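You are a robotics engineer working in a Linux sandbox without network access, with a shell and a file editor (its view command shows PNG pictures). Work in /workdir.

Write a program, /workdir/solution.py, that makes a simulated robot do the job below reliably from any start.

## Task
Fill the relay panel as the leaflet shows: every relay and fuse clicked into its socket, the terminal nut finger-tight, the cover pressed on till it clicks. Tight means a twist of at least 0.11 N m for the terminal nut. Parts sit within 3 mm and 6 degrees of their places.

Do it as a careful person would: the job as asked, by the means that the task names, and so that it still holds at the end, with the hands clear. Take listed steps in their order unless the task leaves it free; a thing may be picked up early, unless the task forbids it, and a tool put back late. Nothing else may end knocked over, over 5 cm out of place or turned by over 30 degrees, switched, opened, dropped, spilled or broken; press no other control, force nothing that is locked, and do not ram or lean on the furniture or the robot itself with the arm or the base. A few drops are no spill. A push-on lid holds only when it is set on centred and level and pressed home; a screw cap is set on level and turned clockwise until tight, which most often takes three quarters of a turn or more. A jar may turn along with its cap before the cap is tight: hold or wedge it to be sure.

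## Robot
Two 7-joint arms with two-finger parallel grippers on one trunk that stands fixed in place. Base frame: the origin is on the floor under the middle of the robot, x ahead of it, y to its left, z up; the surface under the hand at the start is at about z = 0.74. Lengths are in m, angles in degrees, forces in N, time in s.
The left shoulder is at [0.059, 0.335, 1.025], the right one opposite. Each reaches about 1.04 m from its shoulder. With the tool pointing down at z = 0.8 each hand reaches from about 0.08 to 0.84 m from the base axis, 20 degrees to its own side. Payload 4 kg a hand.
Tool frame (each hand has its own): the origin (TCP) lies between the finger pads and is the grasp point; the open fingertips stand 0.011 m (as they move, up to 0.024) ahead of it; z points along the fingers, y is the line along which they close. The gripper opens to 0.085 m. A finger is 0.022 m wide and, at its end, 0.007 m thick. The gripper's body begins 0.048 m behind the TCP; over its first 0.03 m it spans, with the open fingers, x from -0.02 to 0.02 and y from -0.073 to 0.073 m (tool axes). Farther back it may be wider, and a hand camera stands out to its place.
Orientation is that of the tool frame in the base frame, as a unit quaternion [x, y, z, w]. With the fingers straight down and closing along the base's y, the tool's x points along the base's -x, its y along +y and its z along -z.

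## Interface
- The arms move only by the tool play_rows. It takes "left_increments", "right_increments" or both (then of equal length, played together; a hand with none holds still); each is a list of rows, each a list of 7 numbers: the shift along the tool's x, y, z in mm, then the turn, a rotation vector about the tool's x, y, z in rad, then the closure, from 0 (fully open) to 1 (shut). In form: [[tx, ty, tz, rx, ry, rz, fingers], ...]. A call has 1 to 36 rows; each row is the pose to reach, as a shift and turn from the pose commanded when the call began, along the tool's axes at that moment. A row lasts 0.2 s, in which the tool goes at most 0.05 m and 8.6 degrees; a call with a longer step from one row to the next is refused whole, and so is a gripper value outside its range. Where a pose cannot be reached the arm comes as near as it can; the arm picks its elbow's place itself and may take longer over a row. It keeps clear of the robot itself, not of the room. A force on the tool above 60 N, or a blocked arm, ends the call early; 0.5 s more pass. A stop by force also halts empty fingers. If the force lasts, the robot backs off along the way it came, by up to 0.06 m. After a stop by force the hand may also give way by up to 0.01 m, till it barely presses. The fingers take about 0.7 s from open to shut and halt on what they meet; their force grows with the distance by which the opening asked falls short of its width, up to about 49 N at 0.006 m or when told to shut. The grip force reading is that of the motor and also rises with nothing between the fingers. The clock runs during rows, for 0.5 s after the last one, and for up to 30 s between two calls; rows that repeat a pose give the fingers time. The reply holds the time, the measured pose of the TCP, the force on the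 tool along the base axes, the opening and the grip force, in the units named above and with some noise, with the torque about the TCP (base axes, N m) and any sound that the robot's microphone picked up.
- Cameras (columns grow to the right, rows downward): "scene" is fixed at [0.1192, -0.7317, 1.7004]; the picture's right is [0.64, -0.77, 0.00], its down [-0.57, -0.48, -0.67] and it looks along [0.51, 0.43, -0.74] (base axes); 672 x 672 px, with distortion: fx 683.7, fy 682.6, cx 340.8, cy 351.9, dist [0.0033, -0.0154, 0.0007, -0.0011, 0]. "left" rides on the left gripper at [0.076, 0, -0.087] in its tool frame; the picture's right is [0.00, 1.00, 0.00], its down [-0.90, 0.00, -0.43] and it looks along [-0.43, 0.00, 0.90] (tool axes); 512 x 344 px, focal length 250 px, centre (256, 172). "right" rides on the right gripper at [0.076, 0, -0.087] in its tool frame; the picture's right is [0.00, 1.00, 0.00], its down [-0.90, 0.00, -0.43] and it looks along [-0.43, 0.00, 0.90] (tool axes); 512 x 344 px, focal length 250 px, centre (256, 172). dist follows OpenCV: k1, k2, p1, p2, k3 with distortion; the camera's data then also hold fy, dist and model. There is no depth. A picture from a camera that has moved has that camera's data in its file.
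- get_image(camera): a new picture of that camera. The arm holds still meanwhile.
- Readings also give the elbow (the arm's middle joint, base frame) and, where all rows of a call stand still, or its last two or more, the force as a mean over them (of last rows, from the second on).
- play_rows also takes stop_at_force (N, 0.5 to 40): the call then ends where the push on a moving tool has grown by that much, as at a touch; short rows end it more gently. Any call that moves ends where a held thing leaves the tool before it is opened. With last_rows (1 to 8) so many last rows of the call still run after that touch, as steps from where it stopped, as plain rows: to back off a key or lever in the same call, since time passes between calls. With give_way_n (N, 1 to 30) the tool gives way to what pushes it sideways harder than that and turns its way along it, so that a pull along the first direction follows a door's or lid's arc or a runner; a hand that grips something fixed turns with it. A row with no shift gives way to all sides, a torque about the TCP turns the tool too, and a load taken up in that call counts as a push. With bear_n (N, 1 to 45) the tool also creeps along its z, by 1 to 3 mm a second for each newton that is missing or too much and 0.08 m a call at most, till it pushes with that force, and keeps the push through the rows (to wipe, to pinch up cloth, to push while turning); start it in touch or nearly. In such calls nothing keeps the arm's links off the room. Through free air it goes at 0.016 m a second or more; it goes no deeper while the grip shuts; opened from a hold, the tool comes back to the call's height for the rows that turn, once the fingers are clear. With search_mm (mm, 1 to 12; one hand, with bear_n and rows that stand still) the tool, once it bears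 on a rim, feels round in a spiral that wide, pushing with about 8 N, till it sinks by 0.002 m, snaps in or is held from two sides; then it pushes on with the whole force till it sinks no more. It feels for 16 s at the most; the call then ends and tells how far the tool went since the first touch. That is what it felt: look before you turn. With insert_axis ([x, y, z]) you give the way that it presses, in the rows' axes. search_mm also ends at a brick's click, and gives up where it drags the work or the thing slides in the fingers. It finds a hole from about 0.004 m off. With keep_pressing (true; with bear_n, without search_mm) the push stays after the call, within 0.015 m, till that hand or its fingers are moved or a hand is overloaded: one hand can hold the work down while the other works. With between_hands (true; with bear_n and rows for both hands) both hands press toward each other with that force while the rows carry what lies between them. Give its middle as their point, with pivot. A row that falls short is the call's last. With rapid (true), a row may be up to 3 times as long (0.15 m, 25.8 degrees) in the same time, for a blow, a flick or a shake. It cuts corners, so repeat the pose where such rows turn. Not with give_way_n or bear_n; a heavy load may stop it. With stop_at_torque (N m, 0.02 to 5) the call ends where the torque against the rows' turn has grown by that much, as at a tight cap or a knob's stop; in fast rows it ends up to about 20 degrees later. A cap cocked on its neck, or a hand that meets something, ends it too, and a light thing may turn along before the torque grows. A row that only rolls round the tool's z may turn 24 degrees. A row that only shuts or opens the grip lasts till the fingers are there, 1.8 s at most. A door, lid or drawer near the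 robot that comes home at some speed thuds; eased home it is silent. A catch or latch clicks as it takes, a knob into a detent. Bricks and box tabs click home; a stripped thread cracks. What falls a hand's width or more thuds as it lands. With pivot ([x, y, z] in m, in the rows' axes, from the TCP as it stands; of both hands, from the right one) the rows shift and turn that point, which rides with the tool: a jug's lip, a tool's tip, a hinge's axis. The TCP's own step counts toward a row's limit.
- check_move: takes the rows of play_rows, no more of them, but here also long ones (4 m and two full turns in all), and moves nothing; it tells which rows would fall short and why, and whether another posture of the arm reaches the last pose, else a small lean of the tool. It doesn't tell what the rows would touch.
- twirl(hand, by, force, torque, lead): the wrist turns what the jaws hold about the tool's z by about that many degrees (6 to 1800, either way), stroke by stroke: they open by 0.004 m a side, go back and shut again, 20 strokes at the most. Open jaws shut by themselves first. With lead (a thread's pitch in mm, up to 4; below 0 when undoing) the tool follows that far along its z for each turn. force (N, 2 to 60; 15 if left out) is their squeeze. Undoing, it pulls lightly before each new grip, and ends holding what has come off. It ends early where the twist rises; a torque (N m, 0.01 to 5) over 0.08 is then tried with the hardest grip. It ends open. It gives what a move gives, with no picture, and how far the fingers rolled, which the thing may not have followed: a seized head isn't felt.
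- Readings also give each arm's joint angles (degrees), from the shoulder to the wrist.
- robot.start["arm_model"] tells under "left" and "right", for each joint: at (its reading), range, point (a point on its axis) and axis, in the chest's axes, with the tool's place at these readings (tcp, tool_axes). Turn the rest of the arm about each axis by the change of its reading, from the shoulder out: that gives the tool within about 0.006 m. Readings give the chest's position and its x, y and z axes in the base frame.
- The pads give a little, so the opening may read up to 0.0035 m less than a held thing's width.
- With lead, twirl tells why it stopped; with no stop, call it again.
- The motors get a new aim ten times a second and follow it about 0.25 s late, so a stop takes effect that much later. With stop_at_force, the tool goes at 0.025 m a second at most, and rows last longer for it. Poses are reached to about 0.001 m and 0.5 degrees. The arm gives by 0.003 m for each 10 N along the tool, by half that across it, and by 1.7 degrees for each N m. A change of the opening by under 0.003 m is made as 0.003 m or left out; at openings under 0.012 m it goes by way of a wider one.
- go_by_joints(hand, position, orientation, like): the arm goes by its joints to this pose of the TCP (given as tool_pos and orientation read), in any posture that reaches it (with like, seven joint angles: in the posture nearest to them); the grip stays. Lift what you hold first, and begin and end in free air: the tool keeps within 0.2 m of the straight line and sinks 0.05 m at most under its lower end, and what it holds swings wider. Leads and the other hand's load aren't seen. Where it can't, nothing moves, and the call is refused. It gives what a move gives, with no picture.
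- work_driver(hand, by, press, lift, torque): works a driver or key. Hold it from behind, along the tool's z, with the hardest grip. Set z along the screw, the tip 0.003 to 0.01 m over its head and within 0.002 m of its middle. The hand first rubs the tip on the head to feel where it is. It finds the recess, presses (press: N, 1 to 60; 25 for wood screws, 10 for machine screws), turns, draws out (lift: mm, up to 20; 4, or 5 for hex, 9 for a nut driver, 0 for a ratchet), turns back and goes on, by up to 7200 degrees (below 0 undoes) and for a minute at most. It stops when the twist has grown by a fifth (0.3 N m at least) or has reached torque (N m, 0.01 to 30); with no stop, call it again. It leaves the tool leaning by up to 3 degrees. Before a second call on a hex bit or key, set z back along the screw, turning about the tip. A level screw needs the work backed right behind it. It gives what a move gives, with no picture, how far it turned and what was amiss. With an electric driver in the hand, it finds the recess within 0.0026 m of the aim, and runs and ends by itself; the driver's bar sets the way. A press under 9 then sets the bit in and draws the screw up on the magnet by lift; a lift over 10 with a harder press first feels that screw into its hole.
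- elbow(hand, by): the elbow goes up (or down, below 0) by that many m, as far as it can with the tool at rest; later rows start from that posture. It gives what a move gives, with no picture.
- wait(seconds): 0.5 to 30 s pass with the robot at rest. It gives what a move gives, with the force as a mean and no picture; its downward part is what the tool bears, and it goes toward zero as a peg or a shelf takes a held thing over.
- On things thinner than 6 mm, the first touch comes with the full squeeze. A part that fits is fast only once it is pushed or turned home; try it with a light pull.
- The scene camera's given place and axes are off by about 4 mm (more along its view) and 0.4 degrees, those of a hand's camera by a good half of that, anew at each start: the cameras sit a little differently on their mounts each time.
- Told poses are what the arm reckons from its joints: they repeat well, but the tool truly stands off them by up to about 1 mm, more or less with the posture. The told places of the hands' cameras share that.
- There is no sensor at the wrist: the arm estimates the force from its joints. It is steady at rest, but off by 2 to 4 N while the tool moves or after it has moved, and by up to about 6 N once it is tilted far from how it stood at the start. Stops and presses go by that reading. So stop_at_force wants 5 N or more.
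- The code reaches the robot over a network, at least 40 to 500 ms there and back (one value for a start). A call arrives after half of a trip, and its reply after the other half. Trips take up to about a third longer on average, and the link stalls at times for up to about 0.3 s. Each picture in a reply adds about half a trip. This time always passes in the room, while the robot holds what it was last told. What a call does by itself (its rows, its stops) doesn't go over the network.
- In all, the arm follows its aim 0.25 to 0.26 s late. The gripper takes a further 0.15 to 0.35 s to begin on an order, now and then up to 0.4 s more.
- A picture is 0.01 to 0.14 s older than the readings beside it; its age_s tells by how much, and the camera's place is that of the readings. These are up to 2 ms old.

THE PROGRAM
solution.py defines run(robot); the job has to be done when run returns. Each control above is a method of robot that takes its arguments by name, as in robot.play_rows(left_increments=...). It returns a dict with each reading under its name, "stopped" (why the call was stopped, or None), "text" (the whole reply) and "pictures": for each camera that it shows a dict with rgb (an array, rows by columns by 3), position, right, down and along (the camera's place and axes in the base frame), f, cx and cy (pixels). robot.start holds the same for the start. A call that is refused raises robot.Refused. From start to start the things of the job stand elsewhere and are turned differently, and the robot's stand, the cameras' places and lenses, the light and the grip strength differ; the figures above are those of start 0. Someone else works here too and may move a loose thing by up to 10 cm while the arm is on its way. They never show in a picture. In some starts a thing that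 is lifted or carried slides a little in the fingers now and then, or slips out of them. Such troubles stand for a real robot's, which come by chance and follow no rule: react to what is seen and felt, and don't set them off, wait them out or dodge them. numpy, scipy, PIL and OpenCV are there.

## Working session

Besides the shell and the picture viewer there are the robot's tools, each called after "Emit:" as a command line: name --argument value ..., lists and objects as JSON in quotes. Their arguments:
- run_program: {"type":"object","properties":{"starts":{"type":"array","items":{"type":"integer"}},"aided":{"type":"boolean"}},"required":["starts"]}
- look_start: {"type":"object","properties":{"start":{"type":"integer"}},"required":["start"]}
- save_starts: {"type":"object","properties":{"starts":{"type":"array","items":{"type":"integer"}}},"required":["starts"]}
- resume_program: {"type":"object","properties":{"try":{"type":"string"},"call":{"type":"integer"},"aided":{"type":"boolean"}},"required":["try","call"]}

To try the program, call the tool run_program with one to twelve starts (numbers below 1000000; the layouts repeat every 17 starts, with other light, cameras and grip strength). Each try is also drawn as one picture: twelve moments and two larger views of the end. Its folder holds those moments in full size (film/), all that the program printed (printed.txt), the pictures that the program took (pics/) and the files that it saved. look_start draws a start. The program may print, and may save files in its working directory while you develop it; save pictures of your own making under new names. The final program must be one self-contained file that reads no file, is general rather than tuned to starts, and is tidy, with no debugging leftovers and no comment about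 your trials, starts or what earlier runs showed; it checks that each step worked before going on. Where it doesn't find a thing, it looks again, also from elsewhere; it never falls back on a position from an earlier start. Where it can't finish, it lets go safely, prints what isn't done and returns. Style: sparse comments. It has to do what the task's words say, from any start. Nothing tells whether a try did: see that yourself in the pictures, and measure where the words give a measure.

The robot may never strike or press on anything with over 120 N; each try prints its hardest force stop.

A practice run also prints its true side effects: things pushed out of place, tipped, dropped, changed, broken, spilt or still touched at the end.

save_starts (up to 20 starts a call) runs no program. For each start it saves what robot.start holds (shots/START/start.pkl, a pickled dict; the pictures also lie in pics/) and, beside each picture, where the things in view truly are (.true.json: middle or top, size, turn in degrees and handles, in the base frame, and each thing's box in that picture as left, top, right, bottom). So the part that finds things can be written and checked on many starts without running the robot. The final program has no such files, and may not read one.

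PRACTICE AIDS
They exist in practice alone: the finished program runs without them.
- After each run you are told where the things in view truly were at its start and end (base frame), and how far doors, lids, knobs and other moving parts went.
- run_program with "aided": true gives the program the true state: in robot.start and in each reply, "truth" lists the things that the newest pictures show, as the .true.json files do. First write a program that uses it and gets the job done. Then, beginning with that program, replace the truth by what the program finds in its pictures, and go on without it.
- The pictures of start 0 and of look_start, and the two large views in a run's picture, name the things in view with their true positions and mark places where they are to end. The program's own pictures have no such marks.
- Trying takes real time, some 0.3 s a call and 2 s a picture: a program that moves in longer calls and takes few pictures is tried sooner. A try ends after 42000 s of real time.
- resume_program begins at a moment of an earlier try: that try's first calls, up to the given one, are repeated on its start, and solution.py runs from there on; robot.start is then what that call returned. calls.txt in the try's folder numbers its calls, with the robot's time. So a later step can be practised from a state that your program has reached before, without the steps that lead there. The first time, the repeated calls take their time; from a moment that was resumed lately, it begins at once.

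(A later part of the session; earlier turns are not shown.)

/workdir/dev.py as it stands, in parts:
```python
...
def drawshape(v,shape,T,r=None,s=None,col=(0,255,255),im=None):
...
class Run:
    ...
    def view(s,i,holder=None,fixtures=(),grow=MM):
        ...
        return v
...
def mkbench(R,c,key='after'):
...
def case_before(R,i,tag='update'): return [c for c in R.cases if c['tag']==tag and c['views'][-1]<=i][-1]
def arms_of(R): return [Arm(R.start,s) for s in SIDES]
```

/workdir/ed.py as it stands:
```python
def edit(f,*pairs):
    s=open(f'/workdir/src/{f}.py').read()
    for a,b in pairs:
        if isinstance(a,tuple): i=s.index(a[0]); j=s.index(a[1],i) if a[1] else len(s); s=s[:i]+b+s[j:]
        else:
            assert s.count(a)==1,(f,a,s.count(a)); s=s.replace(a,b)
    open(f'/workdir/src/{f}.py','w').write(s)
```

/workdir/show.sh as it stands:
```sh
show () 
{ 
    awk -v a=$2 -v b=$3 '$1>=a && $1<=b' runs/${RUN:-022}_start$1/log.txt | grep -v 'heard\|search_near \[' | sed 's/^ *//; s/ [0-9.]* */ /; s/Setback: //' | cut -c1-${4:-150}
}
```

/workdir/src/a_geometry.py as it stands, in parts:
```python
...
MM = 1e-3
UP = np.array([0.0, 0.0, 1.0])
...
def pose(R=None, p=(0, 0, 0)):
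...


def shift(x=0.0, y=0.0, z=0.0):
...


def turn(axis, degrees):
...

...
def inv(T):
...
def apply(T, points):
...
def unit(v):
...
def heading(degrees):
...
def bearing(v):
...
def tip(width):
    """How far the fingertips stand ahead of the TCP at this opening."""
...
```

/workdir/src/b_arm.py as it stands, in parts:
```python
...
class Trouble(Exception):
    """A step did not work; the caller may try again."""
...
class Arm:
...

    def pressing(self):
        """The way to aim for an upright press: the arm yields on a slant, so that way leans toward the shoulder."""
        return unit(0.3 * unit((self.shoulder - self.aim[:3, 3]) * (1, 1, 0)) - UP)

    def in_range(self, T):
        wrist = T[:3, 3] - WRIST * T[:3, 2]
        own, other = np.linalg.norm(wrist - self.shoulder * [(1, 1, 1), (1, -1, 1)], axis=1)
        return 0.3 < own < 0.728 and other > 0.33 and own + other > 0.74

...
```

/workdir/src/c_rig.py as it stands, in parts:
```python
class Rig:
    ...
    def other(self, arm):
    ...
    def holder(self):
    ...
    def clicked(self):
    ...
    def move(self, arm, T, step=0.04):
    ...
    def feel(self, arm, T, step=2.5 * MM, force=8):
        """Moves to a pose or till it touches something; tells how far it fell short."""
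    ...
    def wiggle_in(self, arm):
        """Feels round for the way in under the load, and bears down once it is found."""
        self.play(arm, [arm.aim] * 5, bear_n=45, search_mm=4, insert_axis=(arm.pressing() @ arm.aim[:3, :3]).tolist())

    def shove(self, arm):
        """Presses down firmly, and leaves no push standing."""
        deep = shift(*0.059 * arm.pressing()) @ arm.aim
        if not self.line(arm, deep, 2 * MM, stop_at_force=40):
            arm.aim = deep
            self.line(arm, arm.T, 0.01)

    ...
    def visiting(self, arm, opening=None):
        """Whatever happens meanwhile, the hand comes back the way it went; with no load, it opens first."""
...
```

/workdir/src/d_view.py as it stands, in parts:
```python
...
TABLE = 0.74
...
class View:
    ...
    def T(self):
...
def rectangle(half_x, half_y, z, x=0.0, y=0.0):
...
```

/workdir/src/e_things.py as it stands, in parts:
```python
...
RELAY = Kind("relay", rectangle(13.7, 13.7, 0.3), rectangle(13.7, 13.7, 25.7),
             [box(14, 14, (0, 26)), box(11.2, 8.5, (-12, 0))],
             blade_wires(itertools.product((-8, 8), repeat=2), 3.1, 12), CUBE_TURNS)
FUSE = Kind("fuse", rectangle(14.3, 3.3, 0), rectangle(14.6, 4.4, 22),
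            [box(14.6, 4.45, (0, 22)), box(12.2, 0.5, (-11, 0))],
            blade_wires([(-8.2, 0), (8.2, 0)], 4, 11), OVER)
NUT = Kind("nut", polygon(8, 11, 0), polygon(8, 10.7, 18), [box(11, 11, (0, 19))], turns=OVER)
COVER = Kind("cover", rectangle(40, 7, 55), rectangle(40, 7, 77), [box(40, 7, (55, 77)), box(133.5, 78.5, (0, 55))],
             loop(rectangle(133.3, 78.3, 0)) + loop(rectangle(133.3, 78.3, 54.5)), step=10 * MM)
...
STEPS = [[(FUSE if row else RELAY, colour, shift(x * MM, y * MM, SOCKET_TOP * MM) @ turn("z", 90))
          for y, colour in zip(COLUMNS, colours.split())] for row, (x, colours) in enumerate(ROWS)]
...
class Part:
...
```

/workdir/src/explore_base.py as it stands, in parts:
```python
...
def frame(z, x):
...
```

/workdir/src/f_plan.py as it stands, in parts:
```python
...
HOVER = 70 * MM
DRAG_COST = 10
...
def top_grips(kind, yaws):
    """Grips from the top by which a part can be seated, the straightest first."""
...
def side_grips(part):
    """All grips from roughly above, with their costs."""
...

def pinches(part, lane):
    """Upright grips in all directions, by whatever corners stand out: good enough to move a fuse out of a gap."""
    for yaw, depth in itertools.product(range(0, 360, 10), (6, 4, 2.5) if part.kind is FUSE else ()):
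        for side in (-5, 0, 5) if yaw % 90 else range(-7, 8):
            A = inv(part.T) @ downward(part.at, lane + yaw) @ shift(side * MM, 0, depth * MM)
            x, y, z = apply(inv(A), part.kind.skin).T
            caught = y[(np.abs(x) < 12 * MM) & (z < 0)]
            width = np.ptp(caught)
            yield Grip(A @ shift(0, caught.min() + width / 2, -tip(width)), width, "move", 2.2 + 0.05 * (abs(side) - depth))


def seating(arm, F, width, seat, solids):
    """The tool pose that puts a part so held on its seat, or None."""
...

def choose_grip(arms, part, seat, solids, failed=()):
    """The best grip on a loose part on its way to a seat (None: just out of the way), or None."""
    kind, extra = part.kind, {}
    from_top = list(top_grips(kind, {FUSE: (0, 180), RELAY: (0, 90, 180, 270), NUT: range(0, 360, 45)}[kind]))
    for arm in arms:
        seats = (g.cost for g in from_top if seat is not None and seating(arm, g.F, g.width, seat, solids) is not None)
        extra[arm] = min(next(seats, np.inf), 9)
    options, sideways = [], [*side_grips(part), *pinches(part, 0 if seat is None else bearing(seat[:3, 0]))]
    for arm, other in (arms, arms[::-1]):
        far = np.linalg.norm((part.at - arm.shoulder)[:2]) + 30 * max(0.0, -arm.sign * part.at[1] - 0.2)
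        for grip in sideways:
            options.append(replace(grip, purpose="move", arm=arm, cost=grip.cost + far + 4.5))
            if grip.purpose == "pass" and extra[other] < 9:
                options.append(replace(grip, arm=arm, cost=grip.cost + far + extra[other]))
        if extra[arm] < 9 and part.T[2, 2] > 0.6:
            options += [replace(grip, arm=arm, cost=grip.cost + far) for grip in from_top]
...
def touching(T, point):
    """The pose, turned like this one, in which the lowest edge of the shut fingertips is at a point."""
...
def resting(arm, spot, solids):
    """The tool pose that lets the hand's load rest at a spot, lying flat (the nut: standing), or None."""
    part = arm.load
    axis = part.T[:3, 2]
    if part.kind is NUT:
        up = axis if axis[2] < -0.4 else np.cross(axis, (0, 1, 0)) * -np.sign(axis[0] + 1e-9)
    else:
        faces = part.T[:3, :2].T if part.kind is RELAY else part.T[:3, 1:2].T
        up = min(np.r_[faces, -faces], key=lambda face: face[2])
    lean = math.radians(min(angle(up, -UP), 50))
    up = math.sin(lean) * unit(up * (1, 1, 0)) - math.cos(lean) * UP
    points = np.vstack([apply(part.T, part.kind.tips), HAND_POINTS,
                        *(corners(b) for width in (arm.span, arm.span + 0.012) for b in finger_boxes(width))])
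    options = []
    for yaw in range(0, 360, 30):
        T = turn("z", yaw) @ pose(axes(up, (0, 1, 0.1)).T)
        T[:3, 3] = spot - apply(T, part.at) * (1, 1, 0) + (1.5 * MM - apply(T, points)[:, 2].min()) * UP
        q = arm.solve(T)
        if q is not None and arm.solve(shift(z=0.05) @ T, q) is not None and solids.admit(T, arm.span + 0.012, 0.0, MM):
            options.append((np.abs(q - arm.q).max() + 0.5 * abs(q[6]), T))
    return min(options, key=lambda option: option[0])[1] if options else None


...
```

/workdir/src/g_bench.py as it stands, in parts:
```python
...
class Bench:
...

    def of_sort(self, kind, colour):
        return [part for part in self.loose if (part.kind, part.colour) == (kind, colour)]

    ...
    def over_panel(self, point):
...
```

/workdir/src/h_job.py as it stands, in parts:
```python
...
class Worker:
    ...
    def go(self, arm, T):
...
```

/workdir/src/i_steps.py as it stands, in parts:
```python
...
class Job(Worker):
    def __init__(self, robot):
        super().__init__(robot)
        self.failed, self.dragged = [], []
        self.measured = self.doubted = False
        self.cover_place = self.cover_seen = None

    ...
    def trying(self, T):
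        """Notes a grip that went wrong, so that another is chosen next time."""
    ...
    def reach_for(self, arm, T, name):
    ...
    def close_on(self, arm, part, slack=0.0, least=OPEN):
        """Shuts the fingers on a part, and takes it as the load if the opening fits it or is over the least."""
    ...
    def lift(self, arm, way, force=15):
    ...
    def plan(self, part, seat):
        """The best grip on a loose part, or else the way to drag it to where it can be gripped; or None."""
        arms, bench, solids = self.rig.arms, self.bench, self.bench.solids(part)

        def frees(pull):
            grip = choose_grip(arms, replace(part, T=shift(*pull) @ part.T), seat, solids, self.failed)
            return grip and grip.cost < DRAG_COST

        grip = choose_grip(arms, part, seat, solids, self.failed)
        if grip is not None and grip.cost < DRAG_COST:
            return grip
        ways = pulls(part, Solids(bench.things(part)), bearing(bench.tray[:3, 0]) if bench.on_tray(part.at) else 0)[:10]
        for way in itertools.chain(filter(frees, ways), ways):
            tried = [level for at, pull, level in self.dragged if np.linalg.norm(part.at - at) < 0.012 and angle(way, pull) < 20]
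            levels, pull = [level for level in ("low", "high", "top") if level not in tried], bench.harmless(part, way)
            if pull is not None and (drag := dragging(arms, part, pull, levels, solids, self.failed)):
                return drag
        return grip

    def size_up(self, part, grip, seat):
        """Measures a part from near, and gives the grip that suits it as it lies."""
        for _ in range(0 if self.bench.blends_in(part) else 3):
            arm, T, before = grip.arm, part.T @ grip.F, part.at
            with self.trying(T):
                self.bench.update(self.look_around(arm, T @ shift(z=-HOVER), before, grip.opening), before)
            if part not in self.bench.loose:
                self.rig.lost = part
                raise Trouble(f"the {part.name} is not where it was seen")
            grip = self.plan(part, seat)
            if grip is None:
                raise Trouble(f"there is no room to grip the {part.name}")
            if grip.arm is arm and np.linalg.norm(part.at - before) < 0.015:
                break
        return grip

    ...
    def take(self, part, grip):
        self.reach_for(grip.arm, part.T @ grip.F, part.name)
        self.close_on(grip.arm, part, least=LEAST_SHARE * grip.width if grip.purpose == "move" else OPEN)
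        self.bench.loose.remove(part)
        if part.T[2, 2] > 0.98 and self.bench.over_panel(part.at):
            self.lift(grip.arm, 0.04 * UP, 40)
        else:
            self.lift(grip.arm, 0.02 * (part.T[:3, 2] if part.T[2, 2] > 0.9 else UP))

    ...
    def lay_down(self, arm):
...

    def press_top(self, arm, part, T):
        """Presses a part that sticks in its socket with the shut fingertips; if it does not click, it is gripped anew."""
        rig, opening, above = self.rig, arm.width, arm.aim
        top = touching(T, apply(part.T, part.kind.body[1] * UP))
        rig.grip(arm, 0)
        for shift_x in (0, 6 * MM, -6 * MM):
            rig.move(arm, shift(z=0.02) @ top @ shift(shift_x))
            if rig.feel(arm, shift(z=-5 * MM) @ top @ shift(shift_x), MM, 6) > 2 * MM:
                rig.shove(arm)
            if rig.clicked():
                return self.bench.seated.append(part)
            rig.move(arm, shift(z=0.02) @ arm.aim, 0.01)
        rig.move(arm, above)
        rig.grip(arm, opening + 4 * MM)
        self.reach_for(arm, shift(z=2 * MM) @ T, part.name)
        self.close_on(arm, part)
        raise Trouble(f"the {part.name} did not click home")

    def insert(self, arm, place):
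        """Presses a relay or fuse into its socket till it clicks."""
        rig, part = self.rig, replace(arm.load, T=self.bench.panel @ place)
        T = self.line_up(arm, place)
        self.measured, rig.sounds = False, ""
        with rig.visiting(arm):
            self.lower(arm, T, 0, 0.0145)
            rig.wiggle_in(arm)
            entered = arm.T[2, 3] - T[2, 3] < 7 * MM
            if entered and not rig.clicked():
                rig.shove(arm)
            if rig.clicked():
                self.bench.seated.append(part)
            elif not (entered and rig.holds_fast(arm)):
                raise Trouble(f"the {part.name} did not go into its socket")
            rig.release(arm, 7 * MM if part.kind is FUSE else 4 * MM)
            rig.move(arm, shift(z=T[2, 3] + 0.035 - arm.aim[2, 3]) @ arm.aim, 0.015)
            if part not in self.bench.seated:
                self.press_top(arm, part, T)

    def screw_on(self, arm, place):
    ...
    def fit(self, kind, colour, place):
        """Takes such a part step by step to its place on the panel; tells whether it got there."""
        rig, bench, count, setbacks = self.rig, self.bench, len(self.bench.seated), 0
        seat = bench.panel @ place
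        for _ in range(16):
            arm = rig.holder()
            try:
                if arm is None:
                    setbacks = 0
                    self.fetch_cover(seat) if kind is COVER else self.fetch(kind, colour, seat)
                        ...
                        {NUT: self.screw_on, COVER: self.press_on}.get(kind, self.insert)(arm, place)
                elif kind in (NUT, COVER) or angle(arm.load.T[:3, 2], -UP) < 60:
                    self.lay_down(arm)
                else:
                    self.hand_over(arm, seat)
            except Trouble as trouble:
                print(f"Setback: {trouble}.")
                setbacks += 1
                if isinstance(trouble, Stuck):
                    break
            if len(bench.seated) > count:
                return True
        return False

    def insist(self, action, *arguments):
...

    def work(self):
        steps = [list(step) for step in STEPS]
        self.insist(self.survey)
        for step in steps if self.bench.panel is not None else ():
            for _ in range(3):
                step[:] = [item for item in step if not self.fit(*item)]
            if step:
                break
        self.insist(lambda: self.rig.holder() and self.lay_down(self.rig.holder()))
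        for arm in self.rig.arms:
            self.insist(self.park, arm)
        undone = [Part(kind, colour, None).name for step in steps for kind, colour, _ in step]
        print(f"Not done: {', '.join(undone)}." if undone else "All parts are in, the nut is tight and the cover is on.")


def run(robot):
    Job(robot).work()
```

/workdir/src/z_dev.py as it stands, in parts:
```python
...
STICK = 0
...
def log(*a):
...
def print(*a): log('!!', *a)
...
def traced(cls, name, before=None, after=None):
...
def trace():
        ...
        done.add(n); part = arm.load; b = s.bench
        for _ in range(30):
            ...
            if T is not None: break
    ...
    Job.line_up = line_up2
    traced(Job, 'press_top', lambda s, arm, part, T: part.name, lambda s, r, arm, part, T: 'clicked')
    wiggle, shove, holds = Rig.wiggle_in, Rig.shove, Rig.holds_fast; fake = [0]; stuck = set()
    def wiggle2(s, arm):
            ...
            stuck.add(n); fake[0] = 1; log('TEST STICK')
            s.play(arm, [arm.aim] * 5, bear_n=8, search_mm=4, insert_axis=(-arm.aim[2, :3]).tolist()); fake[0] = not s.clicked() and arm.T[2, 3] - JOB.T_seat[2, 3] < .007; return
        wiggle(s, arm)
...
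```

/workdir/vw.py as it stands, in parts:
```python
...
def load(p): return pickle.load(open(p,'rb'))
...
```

```bash
cd /workdir && . ./show.sh; show 13 1480 1597 135 | grep -v 'line_up\|note\|fit ===\|measure_load' | head -24; cat > t.py <<'E'
from dev import *
ims=[]
for name,i in (('022_start11',1422),('022_start13',1800)):
    R=Run(name); c=case_before(R,i); b=mkbench(R,c); arms=arms_of(R); p=b.loose[0]
    print(np.round(inv(R.panel)@p.T,3)[:3],len(side_grips(p)),[np.round(apply(inv(R.panel),T[:3,3]),3) for T,_ in c['fixtures'][1:3]+c['fixtures'][-1:]])
    ims+=[drawshape(R.view(j),NUT.whole,p.T,.07,360) for j in c['views'][-2:]]
cv2.imwrite('o.png',np.hstack(ims)[...,::-1])
E
OMP_NUM_THREADS=1 python t.py; sed -n 152,158p src/a_geometry.py
```

```text
1482 feel -> short 1.3 [0.3 1.1 0.4]
1483 close_on -> 28.8 F[-2.1  1.8  3.2]
1485 hand_over left
1498 close_on -> 8.8 F[0.7 2.  2.1]
1503 insert right
1507 !! the red fuse has slid in the fingers.
1507 examine right
1514 insert right
1522 feel -> short 10.9 [ 0.5 -0.5 10.9]
1523 wiggle_in -> off [-1.3 -0.7  1.8] F[ 1.4  0.7 -0.1]
1526 plan -> orange fuse at [0.483 0.135 0.744] q0.62 tilt86 err [0.9 0.6 0.2] t87 left pass c1.9 w29 o45 lean5
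1526 pick orange fuse
1534 plan -> orange fuse at [0.483 0.134 0.743] q0.71 tilt89 err [ 0.8  0.4 -0.5] t87 left pass c1.6 w29 o45 lean1
1538 close_on -> 28.8 F[-2.6  2.   1.1]
1540 hand_over left
1541 REFUSED go_by_joints it found no way there; nothing moved
1553 close_on -> 8.8 F[-0.9  0.8  0.2]
1558 insert right
1558 TEST SPILL orange fuse
1564 !! the orange fuse slipped out of the right hand.
1573 search_near -> missing []
1573 plan -> orange fuse at [ 0.648 -0.128  0.787] q0.54 tilt18 err [-0.7  0.4  0.5] t17 right move c7.9 w30 o40 lean0
1573 pick orange fuse
1580 plan -> orange fuse at [ 0.649 -0.128  0.786] q0.55 tilt16 err [-0.4 -0.1 -0. ] t17 right move c7.9 w30 o40 lean0
[[-0.028 -0.221 -0.975 -0.078]
 [ 0.521  0.829 -0.203 -0.161]
 [ 0.853 -0.514  0.092  0.01 ]] 4128 [array([-0.01,  0.31,  0.  ]), array([ 0.179, -0.059,  0.   ]), array([-0.06 , -0.306,  0.   ])]
[[ 0.03  -0.974  0.226 -0.032]
 [-0.013 -0.226 -0.974 -0.048]
 [ 0.999  0.026 -0.019  0.041]] 2496 [array([-0.01,  0.31,  0.  ]), array([ 0.173,  0.038, -0.   ]), array([-0.019, -0.392, -0.   ])]
def finger_boxes(width):
    w, t = width / 2 / MM, tip(width) / MM
    out = []
    for s in (-1, 1):
        out += [box(11, (s * w, s * (w + 7)), (t - 38, t)), box(7.5, (s * w, s * (w + 13.5)), (t - 40, t - 6)),
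                box(15, (s * w, s * (w + 16)), (t - 50, t - 37)), box(19.5, (s * 0.7 * w, s * (w + 33)), (t - 72, t - 43))]
    return out
```

View /workdir/o.png

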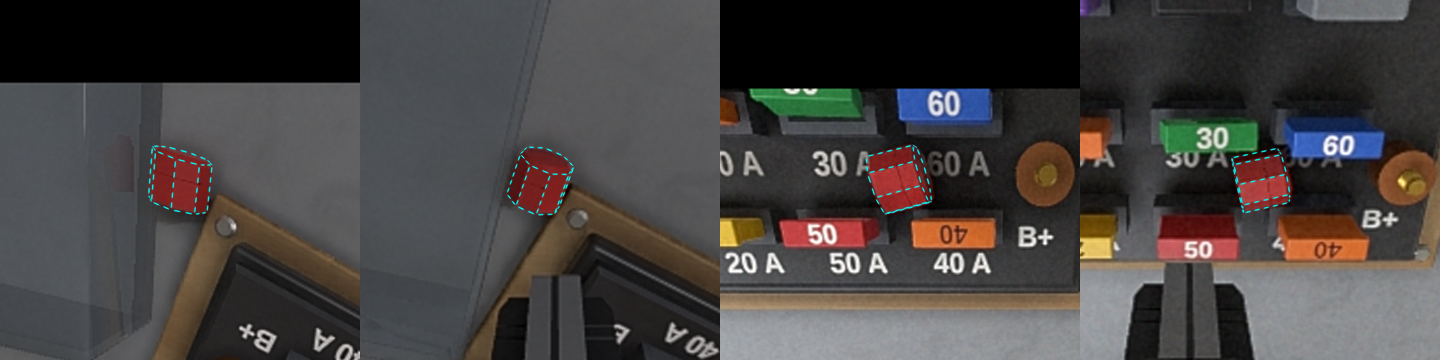

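```bash
cd /workdir && . ./show.sh; show 13 1581 1592 135 | head -6; cat > t.py <<'E'
from dev import *
import re
out=[]
for d in sorted(glob.glob('runs/02[12]_start*')):
    idx=[int(l.split()[0]) for l in open(d+'/log.txt') if 'press_top -> clicked' in l]
    _,L=load(d+'/record.pkl')
    for i in idx:
        j=max(k for k in range(i-3,i) if L[k][1].get('stop_at_force')==40); r=L[j][2]; h='left' if 'left_increments' in L[j][1] else 'right'
        T=pose(Rotation.from_quat(r[h+'_orientation']).as_matrix(),r[h+'_tool_pos']); z=apply(T,rectangle(11,7,tip(0)/MM))[:,2].min()-TABLE
        out.append(round(z*1e3-(69 if z>.067 else 65),1))
print('tip height over nominal top',sorted(out))
R=Run('022_start13')
for i in range(1580,1587):
    name,kw,r=R.L[i]
    if name=='play_rows': print(i+1,kw.get('stop_at_force'),np.round(r['right_tool_pos'],4),r['right_gripper_width'],np.round(r['right_contact_force']),(r['stopped'] or '')[:20],[l for l in r['text'].splitlines() if l.startswith('heard')])
E
OMP_NUM_THREADS=1 python t.py; cat runs/022_start*/log.txt | awk '/ insert /{ins=1} /press_on|screw_on|TEST STICK/{ins=0} ins&&/wiggle_in/{w=$0} ins&&/shove ->/{ if(prev!~/snap/) print substr(w,14,60) " | " substr($0,14,40)} {prev=$0}'
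```

```text
1584 close_on -> 29.6 F[0.  0.3 0.6]
1586 lay_down right
1592 plan -> orange fuse at [0.462 0.009 0.749] q0.55 tilt66 err [-200.1  105.3  -38.6] t0 left pass c1.3 w29 o45 lean14
1592 pick orange fuse
tip height over nominal top [np.float64(-2.0), np.float64(-1.6), np.float64(-1.3), np.float64(-1.2), np.float64(-1.1), np.float64(-1.1), np.float64(-1.1), np.float64(-1.0), np.float64(-1.0), np.float64(-0.9), np.float64(-0.9), np.float64(-0.8), np.float64(-0.8), np.float64(-0.7), np.float64(-0.5), np.float64(-0.5), np.float64(-0.5), np.float64(-0.5), np.float64(-0.4), np.float64(-0.4), np.float64(-0.4), np.float64(-0.4), np.float64(-0.3), np.float64(-0.3), np.float64(-0.3), np.float64(-0.3), np.float64(-0.3), np.float64(-0.2), np.float64(-0.2), np.float64(-0.2), np.float64(0.0), np.float64(-0.0), np.float64(0.1), np.float64(0.2), np.float64(0.2), np.float64(0.4), np.float64(0.7)]
1581 None [ 0.643 -0.128  0.879] 0.0408 [-0.  1.  0.]  []
1582 None [ 0.643 -0.128  0.838] 0.0408 [-1.  1.  0.]  []
1583 8 [ 0.642 -0.128  0.808] 0.0408 [0. 0. 0.]  []
1584 None [ 0.643 -0.128  0.809] 0.0296 [0. 0. 1.]  []
1585 15 [ 0.648 -0.128  0.829] 0.0296 [1. 2. 4.]  []
1586 None [ 0.643 -0.128  0.879] 0.0296 [-1.  1.  2.]  []
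 wiggle_in -> off [-0.8  3.2  0.9] F[ 2.6 -0.7  2.2] |  shove -> off [-1.4  3.7  0.3] F[1.2 0.2
 wiggle_in -> off [-3.2 -3.7  0.5] F[1.8 1.4 0.3] |  shove -> off [-3.  -3.5 -0. ] F[-3.3  0
 wiggle_in -> off [-4.5 -2.3  2.9] F[0.  0.1 0.8] |  shove -> off [-4.3 -2.1 -1.5] F[-2.6 -0
 wiggle_in -> off [-4.2  0.9  2.6] F[-1.7 -2.8 -2.9] |  shove -> off [-4.4  1.5 -0.8] F[-2.1 -0
 wiggle_in -> off [-3.4 -1.5  2.9] F[ 1.3  1.1 -1.1] |  shove -> off [-3.3 -1.5 -0.2] F[-0.1  0
```

```bash
cd /workdir && cat > t.py <<'E'
import glob,re,numpy as np
for run in ('019','021','022'):
    o={'relay':[],'fuse':[]}
    for f in glob.glob(f'runs/{run}_start*/log.txt'):
        k=None; prev=''
        for l in open(f):
            if 'fit ====' in l: k=l.split()[-1]
            if 'TEST STICK' in l: k=None
            if 'wiggle_in -> off' in l and k in o: o[k].append([*map(float,re.search(r'\[(.*?)\]',l)[1].split()),'snap' in prev])
            prev=l
    for k,v in o.items(): v=np.array(v); print(run,k,len(v),v.mean(0).round(2),v[:,:2].std(0).round(1))
E
python t.py
```

```text
019 relay 63 [-0.15 -0.02  0.1   0.89] [1.2 1.1]
019 fuse 117 [ 0.09 -0.1  -1.58  0.95] [0.9 0.8]
021 relay 23 [-0.07 -0.06  0.67  0.87] [1.1 1. ]
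021 fuse 55 [ 0.2  -0.05 -1.11  0.91] [0.8 0.9]
022 relay 22 [-1.79  0.04  1.65  0.64] [1.4 1. ]
022 fuse 56 [-1.34  0.03 -1.76  0.89] [0.9 1.1]
```

```bash
cd /workdir && grep -n "def unit" -A3 src/a_geometry.py && cat > t.py <<'E'
from ed import edit
edit('b_arm',(('    def pressing(self):','    def in_range'),''))
edit('c_rig',("insert_axis=(arm.pressing() @ arm.aim[:3, :3]).tolist()","insert_axis=(-arm.aim[2, :3]).tolist()"),
 ('''        """Presses down firmly, and leaves no push standing."""
        deep = shift(*0.059 * arm.pressing()) @ arm.aim
''','''        """Presses down firmly. The arm yields on a slant, so the aim leans toward the shoulder to keep the force upright."""
        deep = shift(*0.059 * unit(0.2 * heading(bearing(arm.shoulder - arm.aim[:3, 3])) - UP)) @ arm.aim
'''))
edit('f_plan',("good enough to move a fuse out of a gap","good enough to move a small part out of a gap"),
 ("(6, 4, 2.5) if part.kind is FUSE else ()","() if part.kind is RELAY else (6, 4, 2.5)"),
 ("            x, y, z = apply(inv(A), part.kind.skin).T\n","            x, y, z = apply(inv(A), points).T\n"),
 ('''    for yaw, depth in itertools.product(range(0, 360, 10), ()''','''    points = part.kind.tips if part.kind is NUT else part.kind.skin
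    for yaw, depth in itertools.product(range(0, 360, 10), ()'''),
 ("def choose_grip(arms, part, seat, solids, failed=()):","def choose_grip(arms, part, seat, solids, failed=(), lane=0):"),
 ("pinches(part, 0 if seat is None else bearing(seat[:3, 0]))","pinches(part, lane)"),
 ('''    if part.kind is NUT:
        up = axis if''','''    if part.kind is NUT and abs(axis[1]) > 0.5:
        up = -UP
    elif part.kind is NUT:
        up = axis if'''))
edit('i_steps',
 ("self.failed, self.dragged = [], []\n        self.measured","self.failed, self.dragged, self.brushed = [], [], []\n        self.measured"),
 ('''        def frees(pull):
            grip = choose_grip(arms, replace(part, T=shift(*pull) @ part.T), seat, solids, self.failed)
            return grip and grip.cost < DRAG_COST

        grip = choose_grip(arms, part, seat, solids, self.failed)
        if grip is not None and grip.cost < DRAG_COST:
            return grip
''','''        def best_after(pull):
            return choose_grip(arms, replace(part, T=shift(*pull) @ part.T), seat, solids, self.failed, bearing(bench.panel[:3, 0]))

        def is_good(grip):
            return grip is not None and grip.cost < DRAG_COST

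        grip = best_after(np.zeros(3))
        if is_good(grip):
            return grip
'''),
 ("itertools.chain(filter(frees, ways), ways)","itertools.chain((way for way in ways if is_good(best_after(way))), ways)"),
 ('''        if part.T[2, 2] > 0.98 and self.bench.over_panel(part.at):
            self.lift(grip.arm, 0.04 * UP, 40)
''','''        if self.bench.over_panel(part.at):
            self.lift(grip.arm, 0.04 * UP, 40 if grip.purpose == "seat" else 15)
'''),
 ('''        with self.trying(T):
            self.go(arm, T @ shift(z=-HOVER))
''','''        if bench.over_panel(part.at):
            self.brushed += [other for other in bench.seated if other not in self.brushed
                             and np.linalg.norm(other.at - part.at) < (0.05 if grip.pull is None else 0.07)]
        with self.trying(T):
            self.go(arm, T @ shift(z=-HOVER))
'''),
 (('    def press_top(','    def insert('),'''    def press_top(self, arm, part, T, aside=0.0):
        """Presses on a part in its socket with the shut fingertips; tells how high over its seat it then stands."""
        rig, top = self.rig, touching(T, apply(part.T, (aside, 0, part.kind.body[1, 2])))
        rig.grip(arm, 0)
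        rig.move(arm, shift(z=0.02) @ top, 0.015)
        if rig.feel(arm, shift(z=-8 * MM) @ top, MM, 6) > 4 * MM:
            rig.shove(arm)
        return arm.T[2, 3] - top[2, 3]

    def press_in(self, arm, part, T):
        """Presses home a part that sticks in its socket; if it still does not click, it is gripped to be drawn out."""
        rig, opening, above = self.rig, arm.width, arm.aim
        for aside in (0, 6 * MM, -6 * MM):
            self.press_top(arm, part, T, aside)
            if rig.clicked():
                return self.bench.seated.append(part)
        rig.move(arm, above, 0.015)
        rig.grip(arm, opening + 4 * MM)
        rig.lost = part
        self.reach_for(arm, shift(z=2 * MM) @ T, part.name)
        self.close_on(arm, part)
        raise Trouble(f"the {part.name} did not click home")

    def recheck(self):
        """Presses once more on the seated parts that the fingers may have brushed; one that is not home counts as loose."""
        rig, bench = self.rig, self.bench
        for part in [] if rig.holder() else list(self.brushed):
            solids = bench.solids(part)
            for grip, arm in itertools.product(top_grips(part.kind, (0,)), rig.arms):
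                if (T := seating(arm, grip.F, grip.width, part.T, solids)) is not None:
                    self.go(arm, shift(z=0.05) @ T)
                    with rig.visiting(arm):
                        if not -4 * MM < self.press_top(arm, part, T) < 2 * MM:
                            bench.seated.remove(part)
                            rig.lost = part
                    self.brushed.remove(part)
                    break

'''),
 ("                self.press_top(arm, part, T)\n","                self.press_in(arm, part, T)\n"),
 ('''        """Takes such a part step by step to its place on the panel; tells whether it got there."""''','''        """Takes such a part step by step to its place on the panel, unless too much goes wrong."""'''),
 ('''                if isinstance(trouble, Stuck):
                    break
            if len(bench.seated) > count:
                return True
        return False
''','''                if isinstance(trouble, Stuck):
                    return
            if len(bench.seated) > count:
                return
'''),
 (('    def work(self):','def run('),'''    def work(self):
        self.insist(self.survey)
        for count in range(1, len(STEPS) + 1) if self.bench.panel is not None else ():
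            for _ in range(3):
                for item in self.bench.undone(STEPS[:count]):
                    self.fit(*item)
                    self.insist(self.recheck)
            if self.bench.undone(STEPS[:count]):
                break
        self.insist(lambda: self.rig.holder() and self.lay_down(self.rig.holder()))
        for arm in self.rig.arms:
            self.insist(self.park, arm)
        undone = [Part(kind, colour, None).name for kind, colour, _ in self.bench.undone(STEPS)]
        print(f"Not done: {', '.join(undone)}." if undone else "All parts are in, the nut is tight and the cover is on.")


'''))
edit('g_bench',('    def of_sort(','''    def undone(self, steps):
        """The parts of these steps that are not on their places."""
        return [(kind, colour, place) for step in steps for kind, colour, place in step
                if not any(np.allclose(part.T, self.panel @ place) for part in self.seated)]

    def of_sort('''))
edit('z_dev',("traced(Job, 'press_top', lambda s, arm, part, T: part.name, lambda s, r, arm, part, T: 'clicked')","traced(Job, 'press_top', None, lambda s, r, arm, part, *a: f'{part.name} {r * 1e3:.1f}')"))
E
python t.py; cat > t.py <<'E'
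from dev import *
for name,i in (('022_start11',1422),('022_start13',1800),('022_start13',1733),('022_start11',1373)):
    R=Run(name); c=case_before(R,i); b=mkbench(R,c); arms=arms_of(R); p=b.loose[0]
    J=Job.__new__(Job); J.bench=b; J.rig=type('R',(),dict(arms=arms)); J.failed=[]; J.dragged=[]
    g=J.plan(p,R.panel@STEPS[3][0][2])
    print(name,g and (g.arm.side,g.purpose,round(g.cost,1),g.pull,round(g.width*1e3),round(g.opening*1e3),np.round(apply(inv(R.panel),apply(p.T@g.F,(0,0,tip(g.width))))*1e3),np.round(g.F[:3,1],2)))
    if g and g.pull is None:
        g.arm.load=replace(p,T=inv(g.F)); g.arm.span=.019; print(resting(g.arm,np.array([.45,0,TABLE]),b.solids(p))[:3].round(2).tolist())
E
OMP_NUM_THREADS=1 python t.py
```

```text
60:def unit(v):
61-    v = np.asarray(v, float)
62-    return v / (np.linalg.norm(v, axis=-1, keepdims=True) + 1e-12)
63-
022_start11 ('right', 'top', 10, array([-0.069,  0.04 ,  0.   ]), 0, 0, array([ -82., -156.,   28.]), array([0.19, 0.66, 0.72]))
022_start13 ('right', 'move', np.float64(8.8), None, 22, 32, array([-28., -57.,  35.]), array([-0.01, -0.23, -0.97]))
[[-1.0, 0.0, 0.0, 0.45], [0.0, 1.0, 0.0, 0.0], [0.0, 0.0, -1.0, 0.77]]
022_start13 ('right', 'move', np.float64(8.8), None, 22, 32, array([-28., -57.,  35.]), array([ 0.18,  0.15, -0.97]))
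[[-1.0, 0.0, 0.0, 0.45], [0.0, 1.0, 0.0, 0.0], [0.0, 0.0, -1.0, 0.77]]
022_start11 ('right', 'top', 10, array([-0.13,  0.  ,  0.  ]), 0, 0, array([ -88., -157.,   27.]), array([-0.29, -0.03,  0.96]))
```

```bash
cd /workdir && cp t.py t6.py && cat > t.py <<'E'
from ed import edit
edit('f_plan',('''    lengthwise = shift(z=size[2] - kind.length / 2) @ turn("x", 90), kind.length
    return frames + [lengthwise] * (kind in (RELAY, FUSE))
''','''    lengthwise = shift(z=size[2] - kind.length / 2) @ turn("x", 90), kind.length
    return frames + [lengthwise] * (kind is not COVER)
'''),
("inv(shift(*NUT.middle) if part.kind is NUT else A)","inv(shift(*NUT.middle) if part.kind is NUT and A[2, 2] > 0.5 else A)"),
("                cost += (kind is NUT) * max(0, abs(pitch) - tipped) / 12\n",
 "                if kind is NUT:\n                    cost += max(0, abs(pitch) - tipped) / 12 if frame[2, 2] > 0.5 else 2.5\n"))
E
python t.py; OMP_NUM_THREADS=1 python t6.py
```

```text
022_start11 ('right', 'move', np.float64(9.6), None, 19, 29, array([ -88., -161.,   15.]), array([ 0.09, -0.02, -1.  ]))
[[-1.0, 0.0, 0.0, 0.45], [0.0, 1.0, 0.0, -0.0], [0.0, 0.0, -1.0, 0.78]]
022_start13 ('right', 'move', np.float64(8.8), None, 22, 32, array([-28., -57.,  35.]), array([-0.01, -0.23, -0.97]))
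[[-1.0, 0.0, 0.0, 0.45], [0.0, 1.0, 0.0, 0.0], [0.0, 0.0, -1.0, 0.77]]
022_start13 ('right', 'move', np.float64(8.8), None, 22, 32, array([-28., -57.,  35.]), array([ 0.18,  0.15, -0.97]))
[[-1.0, 0.0, 0.0, 0.45], [0.0, 1.0, 0.0, 0.0], [0.0, 0.0, -1.0, 0.77]]
022_start11 ('right', 'move', np.float64(8.4), None, 19, 35, array([ -90., -159.,   13.]), array([-0., -0., -1.]))
[[-1.0, 0.0, 0.0, 0.45], [0.0, 1.0, 0.0, -0.0], [0.0, 0.0, -1.0, 0.78]]
```

```bash
cd /workdir && ls && wc -l src/*.py && cat build.py && cat rep.sh show.sh
```

```text
a.txt
b.txt
ba.py
build.py
data
dev.py
e1.py
e2.py
ed.py
exp.py
exp_drop.py
o.png
pics
rep.sh
replay.py
runs
shots
show.sh
solution.py
src
src_bak1
src_bak2
src_bak3
src_bak4
src_bak5
src_bak6
start0
t.py
t1.py
t2.py
t3.py
t4.py
t5.py
t6.py
v
vw.py
   158 src/a_geometry.py
    94 src/b_arm.py
   130 src/c_rig.py
   347 src/d_view.py
    28 src/dev_survey.py
   281 src/e_things.py
   102 src/explore_base.py
   415 src/f_plan.py
   141 src/g_bench.py
   166 src/h_job.py
   445 src/i_steps.py
   146 src/z_dev.py
  2453 total
import glob,sys,re
final='final' in sys.argv
s=''.join(open(f).read() for f in sorted(glob.glob('/workdir/src/[a-y]_*.py' if final else '/workdir/src/[a-z]_*.py')))
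if final: s=''.join(l for l in s.splitlines(True) if not l.rstrip().endswith('# dev'))
for a in sys.argv[1:]:
    if '=' in a:
        k=a.split('=')[0]; s,n=re.subn(rf'(?m)^{k} = .*$',a.replace('=',' = ',1),s); assert n==1
compile(s,'solution.py','exec'); open('/workdir/solution.py','w').write(s); print(len(s.splitlines()),'lines')
for d in runs/$1_start*; do echo "--- $d"; grep -E '!!|press_top|survey ->|search_near ->|lay_down|examine|END|rror|pull\[|left the tool|leant|TEST|search_panel' $d/log.txt | grep -v 'survey -> missing \[\]' | sed 's/^ *//; s/ [0-9.]* */ /; s/Setback: //' | cut -c1-${2:-130} | uniq -f1 -c | sed 's/^ *1 //; s/^ *\([0-9]*\) \([0-9]* \)/\1x \2/' | head -${3:-14}; done
show () 
{ 
    awk -v a=$2 -v b=$3 '$1>=a && $1<=b' runs/${RUN:-022}_start$1/log.txt | grep -v 'heard\|search_near \[' | sed 's/^ *//; s/ [0-9.]* */ /; s/Setback: //' | cut -c1-${4:-150}
}
```

```bash
cd /workdir && cat src/h_job.py
```

```text
# ---------------------------------------------------------------- moving and looking

class Worker:
    def __init__(self, robot):
        self.rig, self.bench = Rig(robot), Bench()
        self.random = np.random.default_rng(1)
        self.empty_panel = []

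    def solids(self, arm, but=None):
        """All that an arm has to keep clear of, the other hand included."""
        other = self.rig.other(arm)
        load = [(other.T @ other.load.T, other.load.kind.boxes)] if other.load else []
        return self.bench.solids(but, [hand(other.T, other.width), *load])

    def take_way(self, arm, T):
        """Goes to a pose by the lowest way that is clear; False if there is none."""
        rig, solids = self.rig, self.solids(arm)
        near = np.less(gap(arm.aim, T), (0.2, 25)).all() and arm.solve(T, arm.q) is not None
        if near and is_clear(solids, arm, straight(arm.aim, T)):
            with suppress(Refusal):
                rig.move(arm, T)
                return True
        goal = arm.solve(T)
        if goal is None:
            raise Trouble(f"a pose is out of the {arm.side} arm's reach")
        for height in (0, 0.84, 0.87, 0.9, 0.93, 0.97, 1.02, 1.09):
            start, end = raised(arm.aim, height), raised(T, height)
            q0, q1 = arm.solve(start, arm.q) if height else arm.q, arm.solve(end, goal)
            path = q0 is not None and q1 is not None and joint_path(arm, q0, q1)
            if path and is_clear(solids, arm, straight(arm.aim, start) + path + straight(end, T)):
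                self.note(height=height) if height > 0.88 and arm.load else None  # dev
                try:
                    rig.move(arm, start)
                    rig.swing(arm, end, q1)
                except Refusal:
                    continue
                rig.move(arm, T)
                return True
        self.note(detour=np.round(T[:3, 3], 2))  # dev
        return False

    def travel(self, arm, T):
        """Goes to a pose, if need be by way of the free room on the arm's own side."""
        if self.take_way(arm, T):
            return
        for yaw, height in itertools.product((0, 90, -90), (0.88, 1.0) if arm.load else (1.0,)):
            via = downward((0.44, arm.sign * 0.25, height), bearing(T[:3, 0]) + yaw)
            if arm.solve(via) is not None and self.take_way(arm, via) and self.take_way(arm, T):
                return
        raise Trouble(f"the {arm.side} arm finds no clear way")

    def park(self, arm):
        place = np.array([0.29, arm.sign * 0.48, 1.02])
        if np.linalg.norm(arm.T[:3, 3] - place) > 0.03:
            q = arm.solve(downward(place, 0))
            q[6] = np.clip(0, arm.q[6] - 1, arm.q[6] + 1)
            self.travel(arm, arm.forward(q)[0])

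    def go(self, arm, T):
        self.park(self.rig.other(arm))
        self.travel(arm, T)

    def develop(self, arm, shot):
        picture, hands = shot
        view = View(picture, arm.camera)
        for T, boxes in hands:
            view.block(T, boxes)
        return view

    def look(self, arm, but=None):
        view = self.develop(arm, self.rig.shoot(arm))
        self.bench.block_out([view], but)
        return view

    def look_around(self, arm, hover, point, width, but=None, **spread):
        """Views of a point from several sides; the hand ends at the hover pose."""
        views = []
        self.park(self.rig.other(arm))
        for T in viewpoints(arm, hover, point, self.solids(arm), width, **spread):
            self.travel(arm, T)
            self.rig.grip(arm, width)
            views.append(self.look(arm, but))
        return views

    def survey(self):
        """Looks over the whole table with both hands' cameras, from other places each time."""
        rig, bench, views = self.rig, self.bench, []
        offset = self.random.uniform(-1, 1, 3) * (0.04, 0.05, 0.02) * (rig.arms[0].camera is not None)
        for arm in rig.arms[::-1]:
            shots = []
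            rig.grip(arm, OPEN)
            for T in survey_poses(arm):
                if arm.solve(shift(*offset) @ T) is not None:
                    self.go(arm, shift(*offset) @ T)
                    shots.append(rig.shoot(arm))
            arm.camera = arm.camera or Camera(table_colour([picture for picture, _ in shots]))
            views += [self.develop(arm, shot) for shot in shots]
        bench.find_fixtures(views, [arm.camera for arm in rig.arms])
        bench.loose = []
        bench.discover(views)
        if not self.empty_panel:
            self.picture_panel()

    def picture_panel(self):
        """Takes views of the panel while it is empty, to compare later ones with."""
        arms = sorted(self.rig.arms, key=lambda arm: np.linalg.norm(arm.shoulder - self.bench.panel[:3, 3]))
        views = {}
        for arm in arms:
            for k, T in enumerate(panel_poses(arm, self.bench.panel)):
                if k not in views and arm.solve(T) is not None and self.bench.solids().admit(T, OPEN, 0.015, 0.012):
                    self.go(arm, T)
                    views[k] = arm, T, self.look(arm)
        self.empty_panel = list(views.values())

    def search_panel(self):
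        """Looks on the panel for the dull relays that are missing."""
        if any(colour in DULL for _, colour in self.bench.missing()):
            views = []
            for arm, T, earlier in self.empty_panel:
                self.go(arm, T)
                self.rig.grip(arm, OPEN)
                views.append(self.look(arm))
                views[-1].compare(earlier, 36 * MM)
            self.bench.discover(views)
            self.bench.discover_fallen(views)

    def search_near(self, point):
        """Looks for missing parts around a point."""
        arm = min(self.rig.arms, key=lambda arm: np.linalg.norm(arm.shoulder - point))
        point = np.array([np.clip(point[0], 0.38, 0.72), np.clip(point[1], -0.55, 0.55), TABLE])
        away = (point - arm.shoulder) * (1, 1, 0)
        over = point + 0.17 * UP - unit(away) * max(0.0, np.linalg.norm(away) - 0.66)
        for yaw in (0, -90 * arm.sign):
            missing = self.bench.missing()
            views = self.look_around(arm, downward(over, yaw), point, OPEN, count=3, scale=1.5)
            self.bench.discover(views)
            if self.bench.missing() != missing:
                return

    def search_cover(self, lost):
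        """Looks for the cover under the place where it was last, however it may lie there."""
        for arm in self.rig.arms:
            self.rig.grip(arm, 0.04)
            self.rig.line(arm, raised(arm.aim, 1.0))
        arm = min(self.rig.arms, key=lambda arm: np.linalg.norm(arm.shoulder - lost.at))
        hover = downward(np.r_[lost.at[:2] - self.random.uniform((0.06, -0.03), (0.12, 0.03)), 0.98], 180)
        cover = fit_cover(self.look_around(arm, hover, lost.at - 0.04 * UP, 0.04, count=3, scale=1.5), lost.T)
        self.note(cover=cover.at, quality=cover.quality, tilt=angle(cover.T[:3, 2], UP))  # dev
        self.bench.cover = cover if cover.quality > 0.3 else None

    def look_at_load(self, arm, holder):
        """A view by an arm's camera, placed in the frame of the tool that holds a load."""
        view = self.look(arm)
        view.told = inv(holder.T) @ view.told
        return view

    def measure_load(self, arm, views, spread):
        """Measures how the load sits; a change no larger than the pictures' own error counts half."""
        part = arm.load
        T, part.quality = fit_load(views, part, spread)
        if np.less(gap(part.T, T), (4 * MM / spread[0], 9 / spread[0])).all():
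            T = part.T @ twist(untwist(inv(part.T) @ T) / 2)
        T = squared(replace(part, T=T), arm.span)
        part.T = part.T if T is None else T
```

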